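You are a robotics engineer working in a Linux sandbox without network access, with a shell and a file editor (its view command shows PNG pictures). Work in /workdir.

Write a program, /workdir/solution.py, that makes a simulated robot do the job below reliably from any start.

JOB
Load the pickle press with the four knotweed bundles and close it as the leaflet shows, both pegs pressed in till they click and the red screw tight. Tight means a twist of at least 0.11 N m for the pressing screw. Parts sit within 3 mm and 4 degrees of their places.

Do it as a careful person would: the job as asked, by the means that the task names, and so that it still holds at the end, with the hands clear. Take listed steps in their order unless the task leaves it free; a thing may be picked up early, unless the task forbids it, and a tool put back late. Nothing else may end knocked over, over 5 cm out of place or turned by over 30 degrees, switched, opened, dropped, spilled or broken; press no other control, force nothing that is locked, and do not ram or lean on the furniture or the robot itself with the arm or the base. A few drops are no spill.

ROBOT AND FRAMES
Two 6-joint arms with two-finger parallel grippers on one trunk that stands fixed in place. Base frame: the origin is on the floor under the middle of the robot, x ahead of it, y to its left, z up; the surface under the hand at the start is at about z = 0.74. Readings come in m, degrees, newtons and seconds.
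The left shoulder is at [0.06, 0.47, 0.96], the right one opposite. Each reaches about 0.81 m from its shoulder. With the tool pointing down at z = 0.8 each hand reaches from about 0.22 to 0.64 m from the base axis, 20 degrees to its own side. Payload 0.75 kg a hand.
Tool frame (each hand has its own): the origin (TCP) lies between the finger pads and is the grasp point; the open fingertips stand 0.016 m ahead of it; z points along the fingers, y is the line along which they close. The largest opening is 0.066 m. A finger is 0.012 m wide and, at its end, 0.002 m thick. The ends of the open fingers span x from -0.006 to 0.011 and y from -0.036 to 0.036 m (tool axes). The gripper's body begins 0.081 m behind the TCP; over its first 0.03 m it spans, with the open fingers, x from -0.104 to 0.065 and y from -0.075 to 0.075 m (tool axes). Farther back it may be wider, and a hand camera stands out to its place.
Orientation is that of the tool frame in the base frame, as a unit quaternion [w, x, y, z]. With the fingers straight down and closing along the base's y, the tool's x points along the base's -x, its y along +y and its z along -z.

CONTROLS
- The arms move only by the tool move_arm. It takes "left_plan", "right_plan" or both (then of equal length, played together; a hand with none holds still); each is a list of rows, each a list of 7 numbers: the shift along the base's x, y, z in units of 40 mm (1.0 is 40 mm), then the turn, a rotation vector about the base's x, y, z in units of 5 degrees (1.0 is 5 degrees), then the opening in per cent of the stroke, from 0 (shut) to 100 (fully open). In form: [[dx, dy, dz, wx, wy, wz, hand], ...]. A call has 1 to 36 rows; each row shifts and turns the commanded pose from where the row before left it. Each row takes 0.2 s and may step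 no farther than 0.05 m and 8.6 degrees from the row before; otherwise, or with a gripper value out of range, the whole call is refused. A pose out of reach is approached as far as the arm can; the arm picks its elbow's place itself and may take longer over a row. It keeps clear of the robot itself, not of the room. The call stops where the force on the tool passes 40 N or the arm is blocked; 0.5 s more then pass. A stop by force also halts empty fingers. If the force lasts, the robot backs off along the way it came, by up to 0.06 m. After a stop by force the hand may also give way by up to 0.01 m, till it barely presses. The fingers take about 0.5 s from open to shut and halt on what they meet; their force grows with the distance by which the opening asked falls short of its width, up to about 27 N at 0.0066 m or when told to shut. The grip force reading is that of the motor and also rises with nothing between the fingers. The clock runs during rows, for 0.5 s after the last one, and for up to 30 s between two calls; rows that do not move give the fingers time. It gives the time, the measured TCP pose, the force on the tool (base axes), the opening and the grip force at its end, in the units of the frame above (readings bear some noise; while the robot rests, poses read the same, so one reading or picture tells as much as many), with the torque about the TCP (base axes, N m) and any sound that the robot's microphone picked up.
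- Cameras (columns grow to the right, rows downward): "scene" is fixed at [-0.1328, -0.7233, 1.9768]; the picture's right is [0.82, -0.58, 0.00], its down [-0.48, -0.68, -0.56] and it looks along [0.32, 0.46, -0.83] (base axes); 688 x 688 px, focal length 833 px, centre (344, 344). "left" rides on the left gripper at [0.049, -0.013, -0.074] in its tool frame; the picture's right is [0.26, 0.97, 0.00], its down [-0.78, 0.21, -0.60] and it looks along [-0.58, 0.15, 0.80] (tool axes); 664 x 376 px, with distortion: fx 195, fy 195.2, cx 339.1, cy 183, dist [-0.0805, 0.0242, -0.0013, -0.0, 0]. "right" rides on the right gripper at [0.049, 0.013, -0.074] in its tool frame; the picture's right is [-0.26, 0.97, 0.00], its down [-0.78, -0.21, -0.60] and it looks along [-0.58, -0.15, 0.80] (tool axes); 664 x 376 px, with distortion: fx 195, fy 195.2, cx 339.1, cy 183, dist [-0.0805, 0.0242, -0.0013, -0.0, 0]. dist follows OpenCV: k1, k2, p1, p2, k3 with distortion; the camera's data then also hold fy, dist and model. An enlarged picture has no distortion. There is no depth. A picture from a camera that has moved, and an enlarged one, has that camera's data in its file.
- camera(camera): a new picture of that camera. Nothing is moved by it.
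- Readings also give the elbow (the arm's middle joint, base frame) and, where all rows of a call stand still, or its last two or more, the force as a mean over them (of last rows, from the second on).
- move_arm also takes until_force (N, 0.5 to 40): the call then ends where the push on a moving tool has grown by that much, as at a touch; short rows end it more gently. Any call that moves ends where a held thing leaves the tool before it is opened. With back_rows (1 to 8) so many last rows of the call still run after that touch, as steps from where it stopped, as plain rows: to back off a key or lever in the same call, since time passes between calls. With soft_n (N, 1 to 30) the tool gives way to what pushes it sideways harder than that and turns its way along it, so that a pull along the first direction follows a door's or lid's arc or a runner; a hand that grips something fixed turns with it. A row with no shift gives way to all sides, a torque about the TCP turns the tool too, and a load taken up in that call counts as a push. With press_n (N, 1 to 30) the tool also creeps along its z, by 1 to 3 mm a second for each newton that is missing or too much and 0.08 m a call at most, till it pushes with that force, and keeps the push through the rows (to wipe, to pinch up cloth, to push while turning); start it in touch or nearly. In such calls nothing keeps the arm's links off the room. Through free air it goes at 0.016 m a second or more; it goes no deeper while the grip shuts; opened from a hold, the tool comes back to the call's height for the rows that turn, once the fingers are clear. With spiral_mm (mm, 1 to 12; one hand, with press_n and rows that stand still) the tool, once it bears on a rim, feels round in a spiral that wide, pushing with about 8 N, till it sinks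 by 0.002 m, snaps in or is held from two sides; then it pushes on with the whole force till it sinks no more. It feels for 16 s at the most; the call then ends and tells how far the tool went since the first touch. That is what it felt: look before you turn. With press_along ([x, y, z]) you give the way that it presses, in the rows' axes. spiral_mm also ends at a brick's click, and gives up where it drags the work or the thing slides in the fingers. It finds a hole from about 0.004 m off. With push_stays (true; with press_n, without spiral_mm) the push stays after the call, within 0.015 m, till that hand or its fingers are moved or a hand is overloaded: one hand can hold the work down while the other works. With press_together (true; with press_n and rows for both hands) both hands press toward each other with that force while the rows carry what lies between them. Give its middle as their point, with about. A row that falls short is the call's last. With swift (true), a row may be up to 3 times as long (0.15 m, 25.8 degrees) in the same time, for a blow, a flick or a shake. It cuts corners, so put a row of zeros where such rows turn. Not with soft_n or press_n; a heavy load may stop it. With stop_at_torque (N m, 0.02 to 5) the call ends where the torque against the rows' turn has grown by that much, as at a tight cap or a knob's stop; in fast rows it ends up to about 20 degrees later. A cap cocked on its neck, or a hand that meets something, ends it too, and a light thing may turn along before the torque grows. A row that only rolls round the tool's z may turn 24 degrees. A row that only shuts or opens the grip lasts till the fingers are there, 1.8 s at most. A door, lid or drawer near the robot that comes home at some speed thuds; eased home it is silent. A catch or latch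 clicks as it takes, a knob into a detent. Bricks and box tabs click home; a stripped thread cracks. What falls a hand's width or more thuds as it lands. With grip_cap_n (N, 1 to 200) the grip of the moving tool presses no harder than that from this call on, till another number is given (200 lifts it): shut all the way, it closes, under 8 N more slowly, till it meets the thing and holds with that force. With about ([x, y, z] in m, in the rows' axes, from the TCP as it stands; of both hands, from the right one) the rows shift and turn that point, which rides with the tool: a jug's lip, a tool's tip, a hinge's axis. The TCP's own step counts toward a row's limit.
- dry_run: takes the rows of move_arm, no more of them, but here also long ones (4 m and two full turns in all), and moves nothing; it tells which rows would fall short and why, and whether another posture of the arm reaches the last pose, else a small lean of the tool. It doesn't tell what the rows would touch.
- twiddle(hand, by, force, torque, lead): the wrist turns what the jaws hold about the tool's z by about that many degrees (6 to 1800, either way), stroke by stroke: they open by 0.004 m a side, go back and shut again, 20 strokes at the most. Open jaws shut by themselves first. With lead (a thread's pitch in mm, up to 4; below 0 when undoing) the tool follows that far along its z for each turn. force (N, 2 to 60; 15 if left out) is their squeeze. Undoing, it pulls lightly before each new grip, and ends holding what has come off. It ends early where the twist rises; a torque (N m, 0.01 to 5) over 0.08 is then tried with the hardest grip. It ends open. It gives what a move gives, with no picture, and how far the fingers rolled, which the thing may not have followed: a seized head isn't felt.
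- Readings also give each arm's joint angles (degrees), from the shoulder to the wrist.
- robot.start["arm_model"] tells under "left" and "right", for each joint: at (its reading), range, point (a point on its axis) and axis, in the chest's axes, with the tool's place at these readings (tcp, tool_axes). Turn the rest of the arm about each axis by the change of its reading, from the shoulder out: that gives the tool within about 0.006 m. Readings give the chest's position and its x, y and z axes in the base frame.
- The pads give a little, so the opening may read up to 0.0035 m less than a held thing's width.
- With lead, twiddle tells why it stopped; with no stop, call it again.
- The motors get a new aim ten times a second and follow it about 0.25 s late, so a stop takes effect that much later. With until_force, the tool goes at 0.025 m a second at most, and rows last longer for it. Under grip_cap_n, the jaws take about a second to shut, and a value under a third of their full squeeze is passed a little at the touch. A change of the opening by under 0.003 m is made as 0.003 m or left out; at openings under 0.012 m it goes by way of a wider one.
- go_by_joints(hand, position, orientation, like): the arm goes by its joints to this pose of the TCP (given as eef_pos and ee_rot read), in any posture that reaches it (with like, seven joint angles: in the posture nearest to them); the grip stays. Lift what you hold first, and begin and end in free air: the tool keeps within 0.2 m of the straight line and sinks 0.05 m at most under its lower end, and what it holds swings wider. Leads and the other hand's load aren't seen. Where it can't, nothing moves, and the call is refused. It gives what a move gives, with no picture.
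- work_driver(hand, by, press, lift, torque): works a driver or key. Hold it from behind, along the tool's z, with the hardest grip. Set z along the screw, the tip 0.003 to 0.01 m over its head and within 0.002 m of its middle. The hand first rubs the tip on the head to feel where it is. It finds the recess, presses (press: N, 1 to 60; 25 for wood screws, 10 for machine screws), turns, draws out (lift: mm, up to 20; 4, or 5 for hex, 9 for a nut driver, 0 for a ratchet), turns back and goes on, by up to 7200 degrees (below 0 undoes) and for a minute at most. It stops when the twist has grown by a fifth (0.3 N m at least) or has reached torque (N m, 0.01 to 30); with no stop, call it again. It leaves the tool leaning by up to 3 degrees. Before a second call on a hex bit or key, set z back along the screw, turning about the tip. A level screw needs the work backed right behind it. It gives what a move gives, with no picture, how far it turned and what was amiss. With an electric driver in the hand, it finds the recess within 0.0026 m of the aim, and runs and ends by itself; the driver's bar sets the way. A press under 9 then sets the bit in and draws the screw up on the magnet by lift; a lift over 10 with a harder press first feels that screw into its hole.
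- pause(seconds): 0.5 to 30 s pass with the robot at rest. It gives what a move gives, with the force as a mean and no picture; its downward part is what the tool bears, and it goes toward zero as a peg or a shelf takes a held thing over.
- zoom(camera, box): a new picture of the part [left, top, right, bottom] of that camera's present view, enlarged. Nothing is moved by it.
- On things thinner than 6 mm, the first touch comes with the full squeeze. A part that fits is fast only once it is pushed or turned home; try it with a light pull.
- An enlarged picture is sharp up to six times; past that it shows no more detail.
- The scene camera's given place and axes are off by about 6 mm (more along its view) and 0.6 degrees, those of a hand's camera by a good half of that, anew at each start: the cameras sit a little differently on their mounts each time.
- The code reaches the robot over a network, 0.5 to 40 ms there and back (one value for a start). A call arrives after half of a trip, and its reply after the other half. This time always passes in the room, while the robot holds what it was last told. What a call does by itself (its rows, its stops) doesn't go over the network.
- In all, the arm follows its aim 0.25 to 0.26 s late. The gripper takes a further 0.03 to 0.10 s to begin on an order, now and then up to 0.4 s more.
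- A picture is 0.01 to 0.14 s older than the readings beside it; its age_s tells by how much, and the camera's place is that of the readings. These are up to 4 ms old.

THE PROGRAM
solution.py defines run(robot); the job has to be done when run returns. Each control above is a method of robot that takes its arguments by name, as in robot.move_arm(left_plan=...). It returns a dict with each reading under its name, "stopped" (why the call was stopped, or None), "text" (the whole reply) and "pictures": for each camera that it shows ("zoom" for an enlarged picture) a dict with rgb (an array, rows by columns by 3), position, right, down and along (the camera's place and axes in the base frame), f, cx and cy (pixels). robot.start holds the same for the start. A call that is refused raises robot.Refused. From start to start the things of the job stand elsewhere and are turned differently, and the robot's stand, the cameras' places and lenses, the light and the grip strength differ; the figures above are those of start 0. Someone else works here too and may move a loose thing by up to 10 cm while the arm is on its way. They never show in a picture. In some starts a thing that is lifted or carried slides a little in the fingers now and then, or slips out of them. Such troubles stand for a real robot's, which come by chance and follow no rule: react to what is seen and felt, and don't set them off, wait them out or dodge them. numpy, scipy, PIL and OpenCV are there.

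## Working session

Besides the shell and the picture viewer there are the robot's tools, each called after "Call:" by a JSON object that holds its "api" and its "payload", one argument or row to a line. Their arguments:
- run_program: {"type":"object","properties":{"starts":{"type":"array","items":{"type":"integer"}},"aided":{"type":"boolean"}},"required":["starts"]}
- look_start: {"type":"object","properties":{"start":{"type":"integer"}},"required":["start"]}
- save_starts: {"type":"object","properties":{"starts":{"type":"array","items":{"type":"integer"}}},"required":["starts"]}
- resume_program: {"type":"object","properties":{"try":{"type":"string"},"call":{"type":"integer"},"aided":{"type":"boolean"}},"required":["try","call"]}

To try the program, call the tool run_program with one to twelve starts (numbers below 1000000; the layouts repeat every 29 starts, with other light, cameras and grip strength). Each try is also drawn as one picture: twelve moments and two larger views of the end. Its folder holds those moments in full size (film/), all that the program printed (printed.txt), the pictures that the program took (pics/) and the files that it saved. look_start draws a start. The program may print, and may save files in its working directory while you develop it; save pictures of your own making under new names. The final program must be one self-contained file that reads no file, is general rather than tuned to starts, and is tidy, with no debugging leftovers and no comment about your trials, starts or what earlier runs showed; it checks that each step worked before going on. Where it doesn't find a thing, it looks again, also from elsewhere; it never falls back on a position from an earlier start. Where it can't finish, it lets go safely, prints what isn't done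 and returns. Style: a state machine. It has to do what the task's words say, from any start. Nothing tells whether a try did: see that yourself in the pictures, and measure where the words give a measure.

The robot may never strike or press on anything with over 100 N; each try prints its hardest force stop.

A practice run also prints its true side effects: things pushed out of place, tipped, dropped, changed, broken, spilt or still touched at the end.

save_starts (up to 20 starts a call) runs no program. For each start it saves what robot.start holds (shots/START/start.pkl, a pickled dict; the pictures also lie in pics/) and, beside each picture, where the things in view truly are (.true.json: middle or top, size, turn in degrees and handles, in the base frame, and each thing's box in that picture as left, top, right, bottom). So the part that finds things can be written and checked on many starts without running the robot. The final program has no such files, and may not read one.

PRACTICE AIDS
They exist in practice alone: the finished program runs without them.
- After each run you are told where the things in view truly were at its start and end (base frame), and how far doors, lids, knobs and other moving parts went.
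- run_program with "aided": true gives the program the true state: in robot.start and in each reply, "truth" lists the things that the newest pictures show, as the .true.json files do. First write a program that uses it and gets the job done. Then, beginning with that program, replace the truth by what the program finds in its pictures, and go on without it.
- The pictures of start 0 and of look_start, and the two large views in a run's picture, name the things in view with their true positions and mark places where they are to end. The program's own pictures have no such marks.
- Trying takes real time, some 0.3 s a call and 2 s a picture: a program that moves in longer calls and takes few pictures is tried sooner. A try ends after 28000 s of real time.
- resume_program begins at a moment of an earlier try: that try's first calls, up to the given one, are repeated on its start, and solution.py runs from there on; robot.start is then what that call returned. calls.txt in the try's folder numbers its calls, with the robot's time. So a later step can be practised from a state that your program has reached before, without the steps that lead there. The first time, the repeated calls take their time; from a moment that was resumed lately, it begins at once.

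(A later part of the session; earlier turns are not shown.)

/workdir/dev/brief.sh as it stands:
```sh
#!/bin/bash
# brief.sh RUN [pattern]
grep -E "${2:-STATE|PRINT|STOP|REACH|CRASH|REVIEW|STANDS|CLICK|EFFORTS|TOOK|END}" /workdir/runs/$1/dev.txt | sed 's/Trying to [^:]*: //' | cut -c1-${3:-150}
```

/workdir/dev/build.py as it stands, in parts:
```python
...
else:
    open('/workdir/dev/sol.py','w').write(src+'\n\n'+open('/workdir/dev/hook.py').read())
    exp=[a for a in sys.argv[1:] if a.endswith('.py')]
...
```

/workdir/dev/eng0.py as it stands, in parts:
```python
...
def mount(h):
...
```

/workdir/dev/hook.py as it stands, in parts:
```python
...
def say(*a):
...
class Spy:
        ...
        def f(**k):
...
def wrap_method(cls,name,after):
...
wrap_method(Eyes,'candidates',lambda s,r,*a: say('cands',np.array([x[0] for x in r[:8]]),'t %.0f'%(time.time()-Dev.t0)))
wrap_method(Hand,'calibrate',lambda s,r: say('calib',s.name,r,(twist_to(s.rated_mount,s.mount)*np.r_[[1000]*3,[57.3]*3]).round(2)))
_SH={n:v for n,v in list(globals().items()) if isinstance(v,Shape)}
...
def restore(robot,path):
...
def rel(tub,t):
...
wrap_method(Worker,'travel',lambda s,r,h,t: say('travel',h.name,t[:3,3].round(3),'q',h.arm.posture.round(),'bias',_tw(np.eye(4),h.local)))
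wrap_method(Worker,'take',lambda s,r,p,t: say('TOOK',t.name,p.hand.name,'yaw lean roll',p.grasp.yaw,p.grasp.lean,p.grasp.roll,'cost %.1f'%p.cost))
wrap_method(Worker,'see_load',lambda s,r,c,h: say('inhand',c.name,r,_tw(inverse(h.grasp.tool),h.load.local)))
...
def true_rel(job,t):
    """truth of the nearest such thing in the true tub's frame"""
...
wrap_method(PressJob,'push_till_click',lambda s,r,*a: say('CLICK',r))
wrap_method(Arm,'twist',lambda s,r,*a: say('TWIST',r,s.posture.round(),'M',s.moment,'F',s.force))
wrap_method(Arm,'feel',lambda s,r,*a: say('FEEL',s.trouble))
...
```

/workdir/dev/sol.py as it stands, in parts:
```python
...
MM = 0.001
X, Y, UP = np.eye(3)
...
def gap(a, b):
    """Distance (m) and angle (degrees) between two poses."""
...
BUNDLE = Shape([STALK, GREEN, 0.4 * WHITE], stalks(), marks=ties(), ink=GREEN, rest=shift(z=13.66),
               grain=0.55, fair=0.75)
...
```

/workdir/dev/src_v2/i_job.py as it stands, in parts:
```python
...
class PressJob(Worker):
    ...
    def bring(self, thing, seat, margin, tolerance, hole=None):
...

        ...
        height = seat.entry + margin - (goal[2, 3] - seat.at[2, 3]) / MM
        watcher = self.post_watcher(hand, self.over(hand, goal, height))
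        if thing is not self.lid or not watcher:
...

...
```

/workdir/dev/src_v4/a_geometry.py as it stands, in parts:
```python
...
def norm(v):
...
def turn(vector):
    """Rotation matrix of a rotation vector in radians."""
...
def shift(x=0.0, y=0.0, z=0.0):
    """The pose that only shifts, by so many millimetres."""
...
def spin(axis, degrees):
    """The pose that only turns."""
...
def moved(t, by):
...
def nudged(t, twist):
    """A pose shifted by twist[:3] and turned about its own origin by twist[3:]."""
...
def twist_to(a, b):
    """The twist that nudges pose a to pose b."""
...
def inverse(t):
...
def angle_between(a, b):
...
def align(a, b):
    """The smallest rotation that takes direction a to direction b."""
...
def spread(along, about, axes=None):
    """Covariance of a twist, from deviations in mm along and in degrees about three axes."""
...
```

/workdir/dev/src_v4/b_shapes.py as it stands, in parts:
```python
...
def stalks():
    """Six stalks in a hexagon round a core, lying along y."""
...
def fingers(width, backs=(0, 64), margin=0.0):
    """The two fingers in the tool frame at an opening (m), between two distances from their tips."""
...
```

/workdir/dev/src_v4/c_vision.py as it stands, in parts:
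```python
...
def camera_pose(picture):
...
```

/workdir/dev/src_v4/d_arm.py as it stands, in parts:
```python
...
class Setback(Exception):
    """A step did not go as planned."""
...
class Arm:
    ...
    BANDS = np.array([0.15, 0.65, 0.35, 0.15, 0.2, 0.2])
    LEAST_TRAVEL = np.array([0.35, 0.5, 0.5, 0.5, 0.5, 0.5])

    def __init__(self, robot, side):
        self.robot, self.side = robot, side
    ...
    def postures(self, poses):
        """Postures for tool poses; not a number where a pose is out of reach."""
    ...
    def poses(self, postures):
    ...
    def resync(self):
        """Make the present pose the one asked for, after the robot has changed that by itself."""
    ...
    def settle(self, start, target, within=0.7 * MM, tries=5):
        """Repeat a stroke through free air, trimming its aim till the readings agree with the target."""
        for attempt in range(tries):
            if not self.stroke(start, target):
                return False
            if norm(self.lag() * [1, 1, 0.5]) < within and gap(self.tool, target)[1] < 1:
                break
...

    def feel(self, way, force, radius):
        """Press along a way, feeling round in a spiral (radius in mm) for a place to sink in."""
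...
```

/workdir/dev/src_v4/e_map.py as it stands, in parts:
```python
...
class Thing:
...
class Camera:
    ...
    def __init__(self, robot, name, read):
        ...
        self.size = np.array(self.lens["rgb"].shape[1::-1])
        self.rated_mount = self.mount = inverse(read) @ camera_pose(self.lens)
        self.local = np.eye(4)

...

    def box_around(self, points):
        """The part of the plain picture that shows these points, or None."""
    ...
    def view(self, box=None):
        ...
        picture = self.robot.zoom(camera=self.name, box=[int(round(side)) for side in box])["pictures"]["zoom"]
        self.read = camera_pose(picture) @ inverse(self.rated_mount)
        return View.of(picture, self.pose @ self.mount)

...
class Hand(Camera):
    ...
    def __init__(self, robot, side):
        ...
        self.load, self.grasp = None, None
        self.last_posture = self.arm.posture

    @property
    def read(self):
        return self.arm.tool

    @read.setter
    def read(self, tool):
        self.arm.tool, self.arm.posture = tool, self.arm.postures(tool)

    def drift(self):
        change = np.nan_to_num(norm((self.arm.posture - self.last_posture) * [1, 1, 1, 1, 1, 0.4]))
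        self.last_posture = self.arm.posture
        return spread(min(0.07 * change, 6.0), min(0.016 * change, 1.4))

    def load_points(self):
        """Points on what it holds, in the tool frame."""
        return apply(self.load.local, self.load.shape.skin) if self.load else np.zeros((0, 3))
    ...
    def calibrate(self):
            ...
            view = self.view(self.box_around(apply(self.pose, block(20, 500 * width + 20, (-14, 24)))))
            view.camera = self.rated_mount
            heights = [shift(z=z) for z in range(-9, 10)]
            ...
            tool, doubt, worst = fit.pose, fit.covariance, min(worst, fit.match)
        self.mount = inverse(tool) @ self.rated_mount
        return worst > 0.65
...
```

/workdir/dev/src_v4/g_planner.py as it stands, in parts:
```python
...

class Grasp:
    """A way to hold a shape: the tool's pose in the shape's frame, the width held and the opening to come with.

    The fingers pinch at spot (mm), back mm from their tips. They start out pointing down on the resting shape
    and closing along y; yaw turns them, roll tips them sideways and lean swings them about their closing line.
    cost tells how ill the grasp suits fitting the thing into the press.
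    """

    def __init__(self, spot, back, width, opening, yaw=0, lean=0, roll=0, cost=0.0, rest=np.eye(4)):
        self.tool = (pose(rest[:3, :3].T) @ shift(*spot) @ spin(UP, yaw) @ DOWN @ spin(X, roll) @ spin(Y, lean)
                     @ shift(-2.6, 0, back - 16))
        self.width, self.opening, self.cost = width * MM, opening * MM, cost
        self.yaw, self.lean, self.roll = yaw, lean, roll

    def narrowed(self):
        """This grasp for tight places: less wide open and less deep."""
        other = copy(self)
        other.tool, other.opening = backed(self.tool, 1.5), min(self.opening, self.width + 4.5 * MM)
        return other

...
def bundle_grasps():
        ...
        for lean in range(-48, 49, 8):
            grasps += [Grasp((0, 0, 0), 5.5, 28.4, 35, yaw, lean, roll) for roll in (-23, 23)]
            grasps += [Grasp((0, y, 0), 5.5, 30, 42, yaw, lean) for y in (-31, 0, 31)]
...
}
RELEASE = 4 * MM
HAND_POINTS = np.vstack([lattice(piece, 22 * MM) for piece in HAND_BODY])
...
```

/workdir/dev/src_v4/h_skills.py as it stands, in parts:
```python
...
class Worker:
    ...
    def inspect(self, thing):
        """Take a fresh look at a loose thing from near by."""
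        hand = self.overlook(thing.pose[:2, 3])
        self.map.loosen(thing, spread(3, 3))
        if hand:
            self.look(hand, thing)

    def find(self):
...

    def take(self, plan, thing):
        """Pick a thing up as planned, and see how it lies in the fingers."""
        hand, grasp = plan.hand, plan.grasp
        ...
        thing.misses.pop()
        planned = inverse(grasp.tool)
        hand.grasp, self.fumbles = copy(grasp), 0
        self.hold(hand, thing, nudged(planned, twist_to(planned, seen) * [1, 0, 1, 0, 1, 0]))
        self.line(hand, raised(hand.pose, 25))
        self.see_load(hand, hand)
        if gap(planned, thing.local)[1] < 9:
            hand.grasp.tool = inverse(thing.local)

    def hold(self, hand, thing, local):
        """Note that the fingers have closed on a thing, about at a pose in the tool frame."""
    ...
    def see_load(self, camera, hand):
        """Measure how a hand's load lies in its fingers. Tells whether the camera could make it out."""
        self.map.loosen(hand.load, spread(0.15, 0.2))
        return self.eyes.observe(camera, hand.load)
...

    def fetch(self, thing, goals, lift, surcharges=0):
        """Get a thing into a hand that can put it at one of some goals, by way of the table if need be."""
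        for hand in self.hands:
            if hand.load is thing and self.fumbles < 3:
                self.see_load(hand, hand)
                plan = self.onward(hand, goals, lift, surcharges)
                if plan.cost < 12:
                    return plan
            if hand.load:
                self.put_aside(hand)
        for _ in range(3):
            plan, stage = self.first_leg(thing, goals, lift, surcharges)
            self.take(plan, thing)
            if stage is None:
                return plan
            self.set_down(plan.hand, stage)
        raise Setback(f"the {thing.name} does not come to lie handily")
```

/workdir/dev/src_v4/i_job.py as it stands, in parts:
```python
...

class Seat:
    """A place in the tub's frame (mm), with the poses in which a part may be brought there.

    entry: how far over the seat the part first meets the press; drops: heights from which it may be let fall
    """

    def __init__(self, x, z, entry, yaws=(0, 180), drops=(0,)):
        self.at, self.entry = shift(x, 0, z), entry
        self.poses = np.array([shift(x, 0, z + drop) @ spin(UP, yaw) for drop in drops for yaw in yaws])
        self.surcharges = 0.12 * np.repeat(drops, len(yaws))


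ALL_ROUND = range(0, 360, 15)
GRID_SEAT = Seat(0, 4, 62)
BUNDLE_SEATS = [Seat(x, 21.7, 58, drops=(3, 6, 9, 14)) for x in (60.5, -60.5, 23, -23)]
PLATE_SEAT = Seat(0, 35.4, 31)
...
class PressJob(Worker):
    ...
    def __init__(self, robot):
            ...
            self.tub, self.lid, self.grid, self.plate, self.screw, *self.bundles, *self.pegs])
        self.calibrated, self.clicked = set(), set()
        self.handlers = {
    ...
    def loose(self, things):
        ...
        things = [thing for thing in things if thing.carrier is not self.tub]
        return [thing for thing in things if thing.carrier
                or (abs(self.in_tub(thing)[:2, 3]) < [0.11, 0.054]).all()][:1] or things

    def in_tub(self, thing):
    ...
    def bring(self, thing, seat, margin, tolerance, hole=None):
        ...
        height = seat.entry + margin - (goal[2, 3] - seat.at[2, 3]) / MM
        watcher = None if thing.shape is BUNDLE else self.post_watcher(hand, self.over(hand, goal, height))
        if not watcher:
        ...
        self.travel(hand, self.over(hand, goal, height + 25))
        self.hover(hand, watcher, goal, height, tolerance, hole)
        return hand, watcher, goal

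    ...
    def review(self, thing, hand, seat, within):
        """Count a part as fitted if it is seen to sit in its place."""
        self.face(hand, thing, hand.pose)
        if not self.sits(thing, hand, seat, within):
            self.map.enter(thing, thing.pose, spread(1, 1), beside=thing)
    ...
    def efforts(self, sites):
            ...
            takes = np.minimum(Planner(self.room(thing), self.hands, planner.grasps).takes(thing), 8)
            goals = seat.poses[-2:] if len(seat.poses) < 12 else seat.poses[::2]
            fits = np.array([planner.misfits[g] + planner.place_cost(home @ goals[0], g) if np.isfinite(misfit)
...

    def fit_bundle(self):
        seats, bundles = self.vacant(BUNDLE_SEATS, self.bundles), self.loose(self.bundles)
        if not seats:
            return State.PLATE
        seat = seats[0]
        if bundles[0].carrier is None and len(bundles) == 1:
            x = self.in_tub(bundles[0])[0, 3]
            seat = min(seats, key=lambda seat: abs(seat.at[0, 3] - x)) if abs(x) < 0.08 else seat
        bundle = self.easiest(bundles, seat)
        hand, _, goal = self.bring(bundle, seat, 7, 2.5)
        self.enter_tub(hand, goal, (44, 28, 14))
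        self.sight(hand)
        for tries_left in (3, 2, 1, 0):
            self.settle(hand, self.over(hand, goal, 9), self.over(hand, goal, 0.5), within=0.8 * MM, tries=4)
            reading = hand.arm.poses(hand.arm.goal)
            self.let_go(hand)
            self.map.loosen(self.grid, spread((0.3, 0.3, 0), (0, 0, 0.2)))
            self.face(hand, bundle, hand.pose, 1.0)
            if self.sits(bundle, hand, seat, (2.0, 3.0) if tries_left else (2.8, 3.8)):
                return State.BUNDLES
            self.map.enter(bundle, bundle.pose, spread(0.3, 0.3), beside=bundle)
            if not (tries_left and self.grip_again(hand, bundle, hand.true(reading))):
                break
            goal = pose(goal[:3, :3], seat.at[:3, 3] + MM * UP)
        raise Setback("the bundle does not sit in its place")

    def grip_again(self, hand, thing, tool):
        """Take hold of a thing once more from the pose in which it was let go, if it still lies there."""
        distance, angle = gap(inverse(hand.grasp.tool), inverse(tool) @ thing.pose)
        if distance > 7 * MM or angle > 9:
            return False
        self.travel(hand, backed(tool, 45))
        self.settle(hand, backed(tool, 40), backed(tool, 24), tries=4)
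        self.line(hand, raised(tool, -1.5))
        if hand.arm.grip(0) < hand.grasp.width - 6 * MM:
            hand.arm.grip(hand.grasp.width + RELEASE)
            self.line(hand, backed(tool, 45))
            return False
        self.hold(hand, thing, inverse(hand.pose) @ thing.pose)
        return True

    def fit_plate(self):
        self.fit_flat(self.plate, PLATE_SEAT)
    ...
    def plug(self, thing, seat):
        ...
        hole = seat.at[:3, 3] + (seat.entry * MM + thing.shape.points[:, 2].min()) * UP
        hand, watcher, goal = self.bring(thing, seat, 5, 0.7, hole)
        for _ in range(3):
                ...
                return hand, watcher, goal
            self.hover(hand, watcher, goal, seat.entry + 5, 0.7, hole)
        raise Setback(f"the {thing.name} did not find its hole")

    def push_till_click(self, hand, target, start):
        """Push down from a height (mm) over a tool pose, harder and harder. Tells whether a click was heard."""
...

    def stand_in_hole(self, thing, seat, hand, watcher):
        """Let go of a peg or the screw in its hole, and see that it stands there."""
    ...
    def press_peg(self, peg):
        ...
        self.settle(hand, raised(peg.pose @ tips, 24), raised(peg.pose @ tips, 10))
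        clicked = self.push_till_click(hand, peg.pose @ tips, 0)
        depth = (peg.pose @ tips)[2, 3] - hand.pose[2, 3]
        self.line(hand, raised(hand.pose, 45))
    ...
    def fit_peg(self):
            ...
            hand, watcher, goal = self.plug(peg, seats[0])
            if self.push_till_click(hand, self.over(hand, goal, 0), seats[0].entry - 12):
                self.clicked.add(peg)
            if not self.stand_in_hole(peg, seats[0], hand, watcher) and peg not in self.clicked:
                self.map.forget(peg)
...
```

```bash
cd /workdir; cat > dev/ed.py <<'EOF'
def sub(path, old, new, count=1):
    p='/workdir/src/'+path; s=open(p).read()
    assert s.count(old)>=1, ('missing', path, old[:60])
    assert count!=1 or s.count(old)==1, ('many', path, old[:60])
    open(p,'w').write(s.replace(old,new))
def between(path, start, end, new):
    p='/workdir/src/'+path; s=open(p).read()
    i=s.index(start); j=s.index(end,i+1) if end else len(s)
    open(p,'w').write(s[:i]+new+s[j:])
EOF
cat > /tmp/e1.py <<'EOF'
import sys; sys.path.insert(0,'/workdir/dev')
from ed import *
# arm
sub('d_arm.py','''    LEAST_TRAVEL = np.array([0.35, 0.5, 0.5, 0.5, 0.5, 0.5])
''','''    LEAST_TRAVEL = np.array([0.35, 0.5, 0.5, 0.5, 0.5, 0.5])
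    STIFFNESS = np.radians([103, 270, 225, 43, 115, 10])  # N m for each degree that a joint trails its aim
''')
sub('d_arm.py','''        for attempt in range(tries):
            if not self.stroke(start, target):
                return False
            if norm''','''        untrimmed = self.trim
        for attempt in range(tries):
            if not self.stroke(start, target):
                return False
            if attempt and norm(self.lag()) > 4 * MM:
                self.trim, self.trouble = untrimmed, "something is in its way"
                return False
            if norm''')
sub('d_arm.py','''    def feel(self''','''    def push(self, at, forces):
        """Bear on what the tool touches at a pose with some forces (N) in turn."""
        posture = self.postures(at)
        levers = (self.poses(posture + 0.1 * np.eye(6))[:, :3, 3] - at[:3, 3]) / np.radians(0.1)
        return self.follow(np.repeat(posture + forces @ levers.T / self.STIFFNESS, 2, 0))

    def feel(self''')
# map
sub('e_map.py','''        self.rated_mount = self.mount = inverse(read) @ camera_pose(self.lens)
''','''        self.mount = inverse(read) @ camera_pose(self.lens)
''')
sub('e_map.py','''        self.read = camera_pose(picture) @ inverse(self.rated_mount)
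        return View''','''        self.track(camera_pose(picture))
        return View''')
sub('e_map.py','''    def box_around(self''','''    def track(self, place):
        """Take in the place that a picture gives for the camera."""

    def box_around(self''')
sub('e_map.py','''        self.last_posture = self.arm.posture

    @property
    def read(self):
        return self.arm.tool

    @read.setter
    def read(self, tool):
        self.arm.tool, self.arm.posture = tool, self.arm.postures(tool)
''','''        self.last_posture = self.arm.posture
        self.pictured_reply, self.read_mount = None, None

    @property
    def read(self):
        return self.arm.tool

    @read.setter
    def read(self, tool):
        self.arm.tool, self.arm.posture = tool, self.arm.postures(tool)

    def track(self, place):
        """The arm creeps at rest; follow that from the first picture after its last move."""
        if self.pictured_reply is not self.arm.reply:
            self.pictured_reply, self.read_mount = self.arm.reply, inverse(self.read) @ place
        self.read = place @ inverse(self.read_mount)
''')
sub('e_map.py','view.camera = self.rated_mount','view.camera = self.mount')
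sub('e_map.py','self.mount = inverse(tool) @ self.rated_mount','self.mount = inverse(tool) @ self.mount')
# planner
between('g_planner.py','class Grasp:','    def narrowed','''class Grasp:
    """A way to hold a shape: the tool's pose in the shape's frame, the width held and the opening to come with.

    The fingers pinch at spot (mm), back mm from their tips. They start out pointing down on the resting shape
    and closing along y; yaw turns them, roll tips them sideways and lean swings them about their closing line.
    snap is the roll that is added as the shape turns its faces to the closing fingers.
    cost tells how ill the grasp suits fitting the thing into the press.
    """

    def __init__(self, spot, back, width, opening, yaw=0, lean=0, roll=0, snap=0, cost=0.0, rest=np.eye(4)):
        def tool(rolled):
            return (pose(rest[:3, :3].T) @ shift(*spot) @ spin(UP, yaw) @ DOWN @ spin(X, rolled) @ spin(Y, lean)
                    @ shift(-2.6, 0, back - 16))

        self.tool, self.snap = tool(roll), tool(roll) @ inverse(tool(roll + snap))
        self.width, self.opening, self.cost = width * MM, opening * MM, cost
        self.yaw, self.lean, self.roll = yaw, lean, roll

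''')
sub('g_planner.py','[Grasp((0, 0, 0), 5.5, 28.4, 35, yaw, lean, roll) for roll in (-23, 23)]','[Grasp((0, 0, 0), 5.5, 28.4, 35, yaw, lean, 23 * side, 6 * side) for side in (-1, 1)]')
sub('g_planner.py','''RELEASE = 4 * MM''','''TOP_STALK_GRASPS = [Grasp((0, y, 8.66), 3.5, 20, 27, yaw, lean, roll, cost=abs(roll) / 20 + abs(y) / 30)
                    for y in (-14, 0, 14) for yaw in (90, -90) for lean in range(-48, 49, 8)
                    for roll in range(-21, 22, 7)]
RELEASE = 4 * MM''')
# skills
sub('h_skills.py','''    def take(self, plan, thing):
        """Pick a thing up as planned, and see how it lies in the fingers."""''','''    def take(self, plan, thing, lift=25):
        """Pick a thing up as planned, by some mm, and see how it lies in the fingers."""''')
between('h_skills.py','''        planned = inverse(grasp.tool)''','    def hold(','''        planned = inverse(grasp.tool)
        hand.grasp, self.fumbles = copy(grasp), 0
        self.hold(hand, thing, nudged(planned, twist_to(planned, seen) * [1, 0, 1, 0, 1, 0]) @ grasp.snap)
        self.line(hand, raised(hand.pose, lift))
        self.see_load(hand, hand)

''')
sub('h_skills.py','self.map.loosen(hand.load, spread(0.15, 0.2))','self.map.loosen(hand.load, spread((0.35, 0.1, 0.35), (0.2, 0.4, 0.2), hand.pose))')
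between('h_skills.py','    def fetch(',None,'''    def fetch(self, thing, goals, lift, surcharges=0):
        """Get a thing into a hand that can put it at one of some goals, by way of the table if need be."""
        for hand in self.hands:
            if hand.load is thing and self.fumbles < 3:
                self.see_load(hand, hand)
                plan = self.onward(hand, goals, lift, surcharges)
                if plan.cost < 12:
                    return plan
            if hand.load:
                self.put_aside(hand)
        for _ in range(3):
            plan, stage = self.first_leg(thing, goals, lift, surcharges)
            self.take(plan, thing)
            if stage is not None:
                self.set_down(plan.hand, stage)
                continue
            revised = self.onward(plan.hand, goals, lift, surcharges)
            if np.isfinite(revised.cost):
                return revised
            distance, angle = gap(plan.grasp.tool, revised.grasp.tool)
            if distance < 4 * MM and angle < 9:
                return plan
            self.put_aside(plan.hand)
        raise Setback(f"the {thing.name} does not come to lie handily")
''')
# job
between('i_job.py','class Seat:','ALL_ROUND','''class Seat:
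    """A place in the tub's frame (mm), with the poses in which a part may be brought there.

    entry: how far over the seat the part first meets the press
    drops, rolls: from what heights and how far tipped about its y it may be let fall
    """

    def __init__(self, x, z, entry, yaws=(0, 180), drops=(0,), rolls=(0,)):
        self.at, self.entry = shift(x, 0, z), entry
        ways = [(drop, roll, yaw) for roll in rolls for drop in drops for yaw in yaws]
        self.poses = np.array([shift(x, 0, z + drop) @ spin(Y, roll) @ spin(UP, yaw) for drop, roll, yaw in ways])
        self.surcharges = np.array([0.12 * drop + 0.05 * abs(roll) for drop, roll, _ in ways])


''')
sub('i_job.py','drops=(3, 6, 9, 14))','drops=(3, 6, 9, 14), rolls=(-6, 6, 0))')
sub('i_job.py','''        watcher = None if thing.shape is BUNDLE else self.post_watcher(hand, self.over(hand, goal, height))''','''        watcher = self.post_watcher(hand, self.over(hand, goal, height))''')
sub('i_job.py','''        self.hover(hand, watcher, goal, height, tolerance, hole)
        return hand''','''        self.map.loosen(thing, spread((1.5, 0.1, 1.5), (0.3, 2, 0.3), hand.pose))
        self.hover(hand, watcher, goal, height, tolerance, hole)
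        return hand''')
between('i_job.py','    def fit_bundle(','    def fit_plate(','''    def fit_bundle(self):
        seats, bundles = self.vacant(BUNDLE_SEATS, self.bundles), self.loose(self.bundles)
        if not seats:
            return State.PLATE
        bundle = self.easiest(bundles, seats[0])
        if bundle.carrier is None and self.over_tub(bundle):
            self.see_tub(self.inspect(bundle))
            seat = min(seats, key=lambda seat: gap(seat.at, self.in_tub(bundle))[0])
            if self.in_tub(bundle)[2, 3] < seat.at[2, 3] + 5 * MM and self.fumbles < 4:
                self.straighten(bundle, seat)
                return State.BUNDLES
        hand, watcher, goal = self.bring(bundle, seats[0], 7, 2.5)
        self.enter_tub(hand, goal, (44, 28, 14))
        self.sight(hand, watcher)
        self.lay(hand, watcher, goal)
        self.review(bundle, hand, seats[0], (2.0, 3.0))
        return State.BUNDLES

    def lay(self, hand, watcher, goal):
        """Let a bundle go at a pose in the tub's frame."""
        for _ in range(3):
            self.settle(hand, self.over(hand, goal, 9), self.over(hand, goal, 0.5), within=0.8 * MM, tries=4)
            self.sight(hand, watcher)
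            distance, angle = gap(goal, self.in_tub(hand.load))
            if abs(self.in_tub(hand.load)[1, 3]) < MM and distance < 3 * MM:
                break
        self.let_go(hand)
        self.map.loosen(self.grid, spread((0.3, 0.3, 0), (0, 0, 0.2)))

    def straighten(self, bundle, seat):
        """Set right a bundle that lies in its bay but off its place, holding it by its top stalks."""
        planner = Planner(self.room(bundle), self.hands, TOP_STALK_GRASPS)
        plan = planner.direct(planner.takes(bundle), (planner.misfits, np.zeros((2, len(planner.grasps)), int)))
        if np.isinf(plan.cost):
            self.fumbles = 4
            raise Setback("no hand can straighten the bundle")
        self.take(plan, bundle, 4)
        local = self.in_tub(bundle)
        self.lay(plan.hand, None, pose(align(local[:3, 1], Y * np.sign(local[1, 1])) @ local[:3, :3], seat.at[:3, 3] + MM * UP))
        self.review(bundle, plan.hand, seat, (2.5, 3.5))

''')
sub('i_job.py','''        return [thing for thing in things if thing.carrier
                or (abs(self.in_tub(thing)[:2, 3]) < [0.11, 0.054]).all()][:1] or things
''','''        return [thing for thing in things if thing.carrier or self.over_tub(thing)][:1] or things

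    def over_tub(self, thing):
        return (abs(self.in_tub(thing)[:2, 3]) < [0.11, 0.054]).all()
''')
sub('h_skills.py','''        """Take a fresh look at a loose thing from near by."""
        hand = self.overlook(thing.pose[:2, 3])
        self.map.loosen(thing, spread(3, 3))
        if hand:
            self.look(hand, thing)
''','''        """Take a fresh look at a loose thing from near by. Returns the hand that looked."""
        hand = self.overlook(thing.pose[:2, 3])
        if not hand:
            raise Setback(f"no hand can look at the {thing.name}")
        self.map.loosen(thing, spread((3, 3, 1), 3))
        self.look(hand, thing)
        return hand
''')
sub('i_job.py','''        self.face(hand, thing, hand.pose)
        if not self.sits''','''        self.face(hand, thing, hand.pose, 1.0)
        if not self.sits''')
between('i_job.py','    def push_till_click(','    def stand_in_hole(','''    def push_till_click(self, hand, target):
        """Push straight down over a tool pose, harder and harder and with a wiggle. Tells whether a click was heard."""
        arm = hand.arm
        arm.heard = ""
        for force in range(6, 28, 3):
            forces = 3.5 * (force > 10) * np.array([X, Y, -X, -Y, 0 * X]) - force * UP
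            there = moved(target, (hand.pose[2, 3] - target[2, 3]) * UP)
            pushed = arm.push(hand.as_read(there), forces @ hand.local[:3, :3])
            clicked = "snap" in arm.heard or "click" in arm.heard
            if clicked or not pushed or hand.pose[2, 3] < target[2, 3] - 9 * MM:
                break
        arm.resync()
        self.check(hand)
        return clicked

''')
sub('i_job.py','''        clicked = self.push_till_click(hand, peg.pose @ tips, 0)
''','''        self.lower(hand, peg.pose @ tips, (2, -1, -4))
        clicked = self.push_till_click(hand, raised(peg.pose @ tips, -5))
''')
sub('i_job.py','''            if self.push_till_click(hand, self.over(hand, goal, 0), seats[0].entry - 12):
                self.clicked.add(peg)
''','''            if self.push_till_click(hand, self.over(hand, goal, 0)):
                self.clicked.add(peg)
            else:
                self.make_sure_it_is_in(hand, watcher, seats[0])
''')
sub('i_job.py','''    def stand_in_hole(''','''    def make_sure_it_is_in(self, hand, watcher, seat):
        """Keep hold of a peg or the screw, and lift it off, unless it is seen to stand in its hole."""
        thing = hand.load
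        self.map.loosen(thing, spread((2, 0.2, 2), (1, 8, 1), hand.pose))
        self.map.loosen(self.tub, spread((2, 2, 0), (0, 0, 1.5)))
        with suppress(Setback):
            self.sight(hand, watcher)
            local = self.in_tub(thing)
            if angle_between(local[:3, 2], UP) < 12 and local[2, 3] < seat.at[2, 3] + (seat.entry - 4) * MM:
                return
        self.line(hand, raised(hand.pose, 25))
        raise Setback(f"the {thing.name} did not go into its hole")

    def stand_in_hole(''')
sub('i_job.py','self.bring(thing, seat, 5, 0.7, hole)','self.bring(thing, seat, 5, 0.9, hole)')
sub('i_job.py','seat.entry + 5, 0.7, hole)','seat.entry + 5, 0.9, hole)')
EOF
python3 /tmp/e1.py && sed -i 's/twist_to(s.rated_mount,s.mount)/twist_to(inverse(s.arm.postures(s.arm.tool)[0]*0+np.eye(4)),s.mount)/' dev/hook.py && python3 dev/build.py && python3 -c "
import sys; sys.path.insert(0,'dev'); import sol"; rm -f dev.txt; ls runs/046_start4/*.pkl
```

```text
runs/046_start4/ck_BUNDLES_104.pkl
runs/046_start4/ck_BUNDLES_144.pkl
runs/046_start4/ck_BUNDLES_188.pkl
runs/046_start4/ck_BUNDLES_225.pkl
runs/046_start4/ck_BUNDLES_248.pkl
runs/046_start4/ck_BUNDLES_272.pkl
runs/046_start4/ck_BUNDLES_303.pkl
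runs/046_start4/ck_BUNDLES_328.pkl
runs/046_start4/ck_CLEAR_960.pkl
runs/046_start4/ck_GRID_57.pkl
runs/046_start4/ck_LID_428.pkl
runs/046_start4/ck_PEGS_469.pkl
runs/046_start4/ck_PEGS_595.pkl
runs/046_start4/ck_PEGS_641.pkl
runs/046_start4/ck_PEGS_733.pkl
runs/046_start4/ck_PEGS_793.pkl
runs/046_start4/ck_PLATE_328.pkl
runs/046_start4/ck_PLATE_367.pkl
runs/046_start4/ck_PLATE_392.pkl
runs/046_start4/ck_SCREW_793.pkl
runs/046_start4/ck_SURVEY_0.pkl
runs/046_start4/ck_TIGHTEN_892.pkl
runs/046_start4/ck_TUB_30.pkl
```

```bash
cd /workdir; cat > /tmp/e2.py <<'EOF'
import sys; sys.path.insert(0,'/workdir/dev')
from ed import *
sub('i_job.py','goals = seat.poses[-2:] if len(seat.poses) < 12 else seat.poses[::2]','goals = seat.poses[::2] if thing.shape.period == 360 else seat.poses[-2:]')
sub('i_job.py','''        self.review(bundle, plan.hand, seat, (2.5, 3.5))
''','''        self.straightenings += 1
        self.review(bundle, plan.hand, seat, np.add((2, 3), min(self.straightenings / 3, 1)))
''')
sub('i_job.py','''        hand, watcher, goal = self.bring(bundle, seats[0], 7, 2.5)
''','''        hand, watcher, goal = self.bring(bundle, seats[0], 7, 2.5)
        self.straightenings = 0
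''')
sub('i_job.py','self.calibrated, self.clicked = set(), set()','self.calibrated, self.clicked, self.straightenings = set(), set(), 0')
s=open('/workdir/dev/hook.py').read()
import re
i=s.index("wrap_method(Hand,'calibrate'"); j=s.index('\n',i)
s=s[:i]+"wrap_method(Hand,'calibrate',lambda s,r: say('calib',s.name,r,s.mount[:3,3]*1000))"+s[j:]
s=s.replace("wrap_method(Worker,'take',lambda s,r,p,t:","wrap_method(Worker,'take',lambda s,r,p,t,*a:")
s=s.replace("wrap_method(Arm,'twist'","wrap_method(Arm,'push',lambda s,r,at,f: say('push',f[-1].round(),'F',s.force,'off',((s.tool[:3,3]-at[:3,3])*1000).round(1),'z %.1f'%(s.tool[2,3]*1000)))\nwrap_method(Arm,'twist'")
open('/workdir/dev/hook.py','w').write(s)
EOF
python3 /tmp/e2.py; cat > dev/x11.py <<'EOF'
def run(robot):
    robot=Spy(robot); job,_=restore(robot,'/workdir/runs/046_start4/ck_BUNDLES_328.pkl')
    for h in job.hands: h.pictured_reply=None
    job.straightenings=0
    for k,dy in ((0,4),(0,0),(2,-4),(2,0),(1,0),(3,0)):
        seat=BUNDLE_SEATS[k]; b=min(job.bundles,key=lambda b:gap(job.in_tub(b),seat.at)[0])
        s=copy(seat); s.at=seat.at@shift(y=dy)
        job.map.enter(b,b.pose,spread(1,1),beside=b)
        try:
            job.see_tub(job.inspect(b)); say('BEFORE',k,dy,rel(job.tub,b),true_rel(job,b))
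            job.straighten(b,s)
        except Setback as e: say('PRINT',e); job.recover()
    say('END')
EOF
python3 dev/build.py dev/x11.py; dev/brief.sh 046_start4 'REVIEW|STATE' | head -24
```

```text
[0 0] STATE SURVEY t 0 cpu 0
[30 12] STATE TUB t 73 cpu 27
[57 86] STATE GRID t 115 cpu 39
[104 153] REVIEW True grid [ 0.  -0.4  4.1] yaw 0.2 tilt 0.0 TRUE [ 0. -1.  4.] yaw 0 tilt 0
[104 153] STATE BUNDLES t 160 cpu 48
[144 225] REVIEW True bundle [60.9 -0.2 21.5] yaw 0.7 tilt 0.3 TRUE [60. -1. 22.] yaw 1 tilt 0
[144 225] STATE BUNDLES t 231 cpu 70
[188 300] REVIEW True bundle [-60.1  -0.8  21.6] yaw 2.2 tilt 0.2 TRUE [-60.  -1.  22.] yaw 2 tilt 0
[188 300] STATE BUNDLES t 305 cpu 93
[225 370] REVIEW True bundle [24.8  0.2 21.7] yaw 0.7 tilt 0.2 TRUE [25. -1. 22.] yaw 1 tilt 0
[225 370] STATE BUNDLES t 374 cpu 117
[248 421] STATE BUNDLES t 431 cpu 132
[271 447] REVIEW False bundle [-22.9   2.6  21.4] yaw 0.9 tilt 0.2 TRUE [-23.   3.  22.] yaw 1 tilt 0
[272 451] STATE BUNDLES t 464 cpu 140
[303 520] STATE BUNDLES t 551 cpu 168
[328 556] REVIEW True bundle [-24.2   1.5  21.6] yaw 0.5 tilt 0.2 TRUE [-24.   2.  22.] yaw 1 tilt 0
[328 556] STATE BUNDLES t 590 cpu 176
[328 556] STATE PLATE t 590 cpu 176
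[367 619] STATE PLATE t 644 cpu 191
[392 651] STATE PLATE t 682 cpu 204
[428 696] REVIEW True plate [ 0.6 -0.8 35.1] yaw -0.1 tilt 0.5 TRUE [ 1.  -2.  35.5] yaw 0 tilt 0
[428 696] STATE LID t 727 cpu 218
[469 777] STATE PEGS t 789 cpu 226
[595 928] STATE PEGS t 903 cpu 242
```

Call:
{"api": "resume_program", "payload": {
  "try": "046_start4",
  "call": 328,
  "aided": true
}}

```text
start 4: the program crashed; ended at 627 s after 45 calls; force stops 0; side effects: none; picture: runs/050_start4/film.png
truly, at the start (base frame, m): pickle press tub middle [0.409, 0.067, 0.773], turned -143.0 degrees; drain grid middle [0.391, 0.267, 0.761], turned 0.0 degrees; knotweed bundle middle [0.306, 0.415, 0.762], turned 11.0 degrees; knotweed bundle middle [0.364, 0.394, 0.762], turned -2.0 degrees; knotweed bundle middle [0.418, 0.39, 0.762], turned 1.0 degrees; knotweed bundle middle [0.507, 0.439, 0.761], turned 131.0 degrees; pressing plate middle [0.368, -0.116, 0.758], turned 2.0 degrees; pickle press lid middle [0.387, -0.248, 0.761], turned 3.0 degrees; locking peg middle [0.348, -0.361, 0.758], turned -87.0 degrees; locking peg middle [0.539, -0.077, 0.75], turned -104.0 degrees; pressing screw middle [0.337, -0.459, 0.753], turned 33.0 degrees; pickle press board middle [0.386, -0.232, 0.754], turned -87.0 degrees; knotweed bundle board middle [0.391, 0.329, 0.744], turned -90.0 degrees; pickle press leaflet middle [0.679, 0.041, 0.873], turned -89.0 degrees
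truly, at the end (base frame, m): pickle press tub middle [0.368, 0.086, 0.773], turned -180.0 degrees; drain grid middle [0.366, 0.085, 0.757], turned -180.0 degrees; knotweed bundle middle [0.341, 0.088, 0.762], turned -179.0 degrees; knotweed bundle middle [0.431, 0.091, 0.762], turned -180.0 degrees; knotweed bundle middle [0.306, 0.084, 0.762], turned 3.0 degrees; knotweed bundle middle [0.387, 0.083, 0.762], turned 0.0 degrees; pressing plate middle [0.368, -0.116, 0.758], turned 2.0 degrees; pickle press lid middle [0.387, -0.248, 0.761], turned 3.0 degrees; locking peg middle [0.348, -0.361, 0.758], turned -87.0 degrees; locking peg middle [0.539, -0.077, 0.75], turned -104.0 degrees; pressing screw middle [0.337, -0.459, 0.753], turned 33.0 degrees; knotweed bundle board middle [0.391, 0.329, 0.744], turned -90.0 degrees; pickle press leaflet middle [0.679, 0.041, 0.873], turned -89.0 degrees; pickle press board middle [0.386, -0.232, 0.754], turned -87.0 degrees
Traceback (most recent call last):
  File "solution.py", line 8, in run
    seat=BUNDLE_SEATS[k]; b=min(job.bundles,key=lambda b:gap(job.in_tub(b),seat.at)[0])
                            ~~~^^^^^^^^^^^^^^^^^^^^^^^^^^^^^^^^^^^^^^^^^^^^^^^^^^^^^^^^
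  File "solution.py", line 8, in <lambda>
    seat=BUNDLE_SEATS[k]; b=min(job.bundles,key=lambda b:gap(job.in_tub(b),seat.at)[0])
                                                             ~~~~~~~~~~^^^
  File "/workdir/dev/sol.py", line 1977, in in_tub
    return inverse(self.tub.pose) @ thing.pose
           ~~~~~~~~~~~~~~~~~~~~~~~^~~~~~~~~~~~
ValueError: matmul: Input operand 1 does not have enough dimensions (has 0, gufunc core with signature (n?,k),(k,m?)->(n?,m?) requires 1)
```

```bash
cd /workdir; cut -c1-160 runs/050_start4/dev.txt | head -70
```

```text
[329 560] travel left [0.35 0.17 0.98] q [-46.  78.  95.   1.  51.   2.] bias [-2.7  5.2 -1.2 -0.6  0.9  2.3]
[330 560]  measure left bundle span 17/10 match 0.93 mk 0.94 shown 0.91 surp 1.4 [ 5.5 -2.2 -4.4 -1.5  0.9 -0.5] err [ 1.7  0.8 -5.7] yaw -0.3
[331 560]  measure left tub span 9/2 match 1.00 mk 1.00 shown 0.80 surp 0.8 [-1.3  0.6  1.8  0.1 -0.1  0. ] err [-2.9  3.2  0.9] yaw 0.2
[332 560]  measure left grid span 5/1 match 0.80 mk 0.43 shown 0.34 surp 1.1 [ 0.8 -0.7 -1.1  0.6 -0.2 -0.2] err [-1.5  5.8 -5.8] yaw -0.8
[332 560] BEFORE 0 4 [62.9 -0.5 21.1] yaw 0.2 tilt 2.0 TRUE [63.  0. 22.] yaw 1 tilt 0
[332 560] direct 3.2
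[333 566] grip left 27.0 -> 26.9 0.0
[334 569] travel left [0.4  0.09 0.88] q [-54.  49.  75.  20.  52.  26.] bias [-3.2  5.8 -0.5 -0.6  1.1  2.2]
[335 569]  measure left bundle span 12/3 match 0.91 mk 0.91 shown 0.94 surp 0.8 [-2.4 -1.4 -1.4 -0.1  0.2  0. ] err [-4.   1.3 -3.2] yaw -0.4
[336 571] travel left [0.41 0.09 0.82] q [-54.  43.  76.  22.  45.  24.] bias [-1.1  6.7  0.5 -0.5  1.   1.8]
[337 573] settle left lag [0.4 1.6 1.5] trim [-0.3 -0.   0.   1.8 -1.4 -1.6]
[338 573]  measure left bundle span 5/2 match 0.90 mk 0.93 shown 0.88 surp 1.0 [ 0.4 -0.4  0.4 -0.2 -0.9 -0.2] err [-1.3  1.9 -1.5] yaw -1.0
[341 579] settle left lag [-0.4 -0.   1.3] trim [-0.3  0.  -0.3  2.2 -0.5 -2.1]
[342 581] line left [421.4  85.6 780.9] lag [ 1.8  0.6 -0.3] F [-5.7  5.3  3.6] w 27.3
[343 581]  measure left bundle span 4/1 match 0.59 mk 0.70 shown 0.77 surp 2.1 [ 1.3 -0.9 -0.1 -0.1  0.3  0. ] err [-2.2  2.1 -2. ] yaw 0.1
[343 581]   refit bundle match 0.92 surp 0.8 [ 2.7 -0.9  0.   0.1  0.  -1.9] err [-0.8  2.1 -1.9] yaw -1.9
[344 582] grip left 0.0 -> 25.4 33.1
[345 584] grip left 27.0 -> 25.4 28.1
[346 586] line left [410.6  88.5 818.9] lag [-0.7 -0.9  4. ] F [ 4.7 -5.9 -2.9] w 25.4
[346 586] PRINT the fingers did not close on the bundle as they should
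[347 589] travel left [0.35 0.17 0.92] q [-46.  77. 111.  -0.  23.   2.] bias [-1.4  6.9  0.2 -0.6  0.9  1.8]
[348 589]  measure left bundle span 32/25 match 0.86 mk 0.83 shown 0.84 surp 1.4 [ 6.7  2.8 -3.7 -1.  -4.9 -0.5] err [ 3.8 -0.9 -5.4] yaw -2.3
[349 589]  measure left bundle span 10/3 match 0.86 mk 0.84 shown 0.91 surp 0.3 [ 0.4 -0.5 -0.7 -0.1 -0.2 -0. ] err [ 1.7 -2.5 -2.8] yaw -2.5
[350 589]  measure left tub span 19/8 match 1.00 mk 1.00 shown 0.78 surp 1.6 [ 0.7  0.2  4.9 -0.2 -0.2 -0.4] err [-3.8  2.7  4. ] yaw -0.5
[351 589]  measure left grid span 5/2 match 0.76 mk 0.29 shown 0.26 surp 2.4 [-0.6  1.8 -0.3  0.2 -0.3 -0.5] err [-2.9  7.8 -4.8] yaw -1.1
[351 589] BEFORE 0 0 [68.3  1.4 17.8] yaw -1.7 tilt 5.4 TRUE [64.  5. 22.] yaw 0 tilt 57
[351 589] direct inf
[351 589] PRINT no hand can straighten the bundle
[352 595] travel left [0.32 0.17 0.98] q [-50.  83. 100.   2.  51.  -1.] bias [-2.3  5.8 -1.4 -0.9  1.2  1.5]
[353 595]  measure left bundle span 19/12 match 0.87 mk 1.00 shown 0.82 surp 1.2 [-2.4 -3.9 -1.2 -2.3  1.8 -1. ] err [-1.6 -0.6 -2.4] yaw -1.1
[354 595]  measure left bundle span 9/2 match 0.79 mk 1.00 shown 0.95 surp 0.4 [ 0.6 -0.8 -1.3 -0.3  0.1 -0.1] err [-0.3  0.1 -2.6] yaw -1.1
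[355 595]  measure left tub span 10/6 match 0.99 mk 0.98 shown 1.00 surp 1.3 [ 2.6  1.   1.5 -0.1 -0.1  0.9] err [-2.2  2.1  0.6] yaw -0.3
[356 595]  measure left grid span 5/2 match 0.77 mk 0.31 shown 0.44 surp 0.5 [-0.2  0.4  0.1 -0.1 -0.1  0. ] err [-2.   6.2 -5. ] yaw -0.6
[356 595]   refit grid match 0.78 surp 0.9 [ 0.4 -1.2 -1.2 -0.1 -0.2  0.1] err [-1.5  4.7 -6.3] yaw -0.6
[356 595] BEFORE 2 -4 [21.2 -1.6 21.1] yaw -0.7 tilt 2.8 TRUE [20. -1. 22.] yaw 0 tilt 0
[356 595] direct 1.7
[357 602] grip left 27.0 -> 27.7 0.1
[358 608] travel left [0.4  0.1  0.88] q [ -43.   43.   62.  -10.   72. -129.] bias [-2.6  6.  -0.6 -0.5  1.2  1.6]
[359 608]  measure left bundle span 20/4 match 0.83 mk 0.94 shown 0.99 surp 1.2 [ 0.4  2.6  0.1  0.9 -0.3  1.5] err [-1.7  3.6 -1.7] yaw 0.4
[360 608]  measure left bundle span 3/2 match 0.82 mk 1.00 shown 0.99 surp 0.3 [-0.   0.  -0.1  0.1 -0.1  0.1] err [-2.2  1.4 -1.8] yaw -0.7
[361 610] travel left [0.4  0.1  0.82] q [ -44.   40.   67.   -9.   63. -131.] bias [-2.1  4.6 -0.8 -1.1  1.5  0.4]
[363 614] settle left lag [-0.3  0.9 -1. ] trim [ 0.4  0.2 -0.1 -1.4 -0.7  1.4]
[364 614]  measure left bundle span 5/2 match 0.84 mk 1.00 shown 0.85 surp 0.7 [-0.4  0.9 -0.3 -0.3 -0.5  0.1] err [-2.6  2.3 -1.9] yaw -0.6
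[367 621] settle left lag [ 0.1 -0.6 -0.1] trim [ 0.5  0.1 -0.1 -1.5 -0.6  1.5]
[368 622] line left [389.5  92.3 781.8] lag [-0.8 -0.8 -1. ] F [ 2.6 -0.3  3.8] w 27.7
[369 622]  measure left bundle span 3/1 match 0.79 mk 0.93 shown 0.77 surp 0.8 [ 0.2  0.3 -0.7  0.  -0.2  0.1] err [-2.2  2.9 -2.3] yaw -0.7
[370 624] grip left 0.0 -> 19.9 32.7
[371 624] STOP stopped in row 3 (left hand): the held thing left the tool; the commanded pose is now the measured one
[372 625] PRINT the bundle slipped out of the fingers
[373 627] line left [390.9  92.2 790.7] lag [ 1.3 -0.1  8.9] F [ 0.2 -0.9 -2.5] w 0.0
```

```bash
cd /workdir; ls runs/046_start12; tail -3 runs/046_start12/calls.txt | cut -c1-300; ls runs/046_start12/film; ls runs/046_start12/pics | tail -3; ls runs/046_start12/pics | wc -l; du -sh runs; df -h . | tail -1; dev/brief.sh 046_start12 'REVIEW'
```

```text
calls.txt
ck_BUNDLES_225.pkl
ck_BUNDLES_262.pkl
ck_BUNDLES_338.pkl
ck_BUNDLES_380.pkl
ck_BUNDLES_395.pkl
ck_BUNDLES_432.pkl
ck_CLEAR_887.pkl
ck_GRID_159.pkl
ck_LID_485.pkl
ck_PEGS_520.pkl
ck_PEGS_613.pkl
ck_PEGS_633.pkl
ck_PEGS_653.pkl
ck_PEGS_666.pkl
ck_PEGS_749.pkl
ck_PLATE_432.pkl
ck_SCREW_749.pkl
ck_SURVEY_0.pkl
ck_TIGHTEN_821.pkl
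ck_TUB_159.pkl
dev.txt
film
film.png
o
pics
printed.txt
solution.py
v
886 1321.2 s zoom
887 1323.5 s move_arm
888 1329.8 s move_arm
00_0s.png
01_40s.png
02_91s.png
03_143s.png
04_201s.png
05_307s.png
06_470s.png
07_649s.png
08_816s.png
09_954s.png
10_1177s.png
11_1330s.png
944_zoom.png
945_zoom.json
945_zoom.png
844
4.3G	runs
/dev/vda        252G  5.9G   76G   8% /
[225 217] REVIEW True grid [2.2 1.2 4. ] yaw 0.1 tilt 0.2 TRUE [2.  1.1 4. ] yaw 0 tilt 0
[262 287] REVIEW True bundle [61.8  1.3 21.7] yaw 1.1 tilt 0.4 TRUE [63.   1.2 22. ] yaw 1 tilt 0
[338 430] REVIEW True bundle [-60.   -0.2  21.6] yaw -0.1 tilt 0.3 TRUE [-60.   -1.1  22. ] yaw -1 tilt 0
[380 499] REVIEW True bundle [23.2  0.8 21.7] yaw -0.0 tilt 0.6 TRUE [22.  -0.2 22. ] yaw 0 tilt 0
[432 580] REVIEW True bundle [-22.2   1.4  21.7] yaw 0.7 tilt 0.2 TRUE [-22.1   3.2  22. ] yaw 0 tilt 0
[485 659] REVIEW True plate [-0.   1.7 35.2] yaw -0.0 tilt 0.8 TRUE [-0.1  2.  35.5] yaw 0 tilt 0
```

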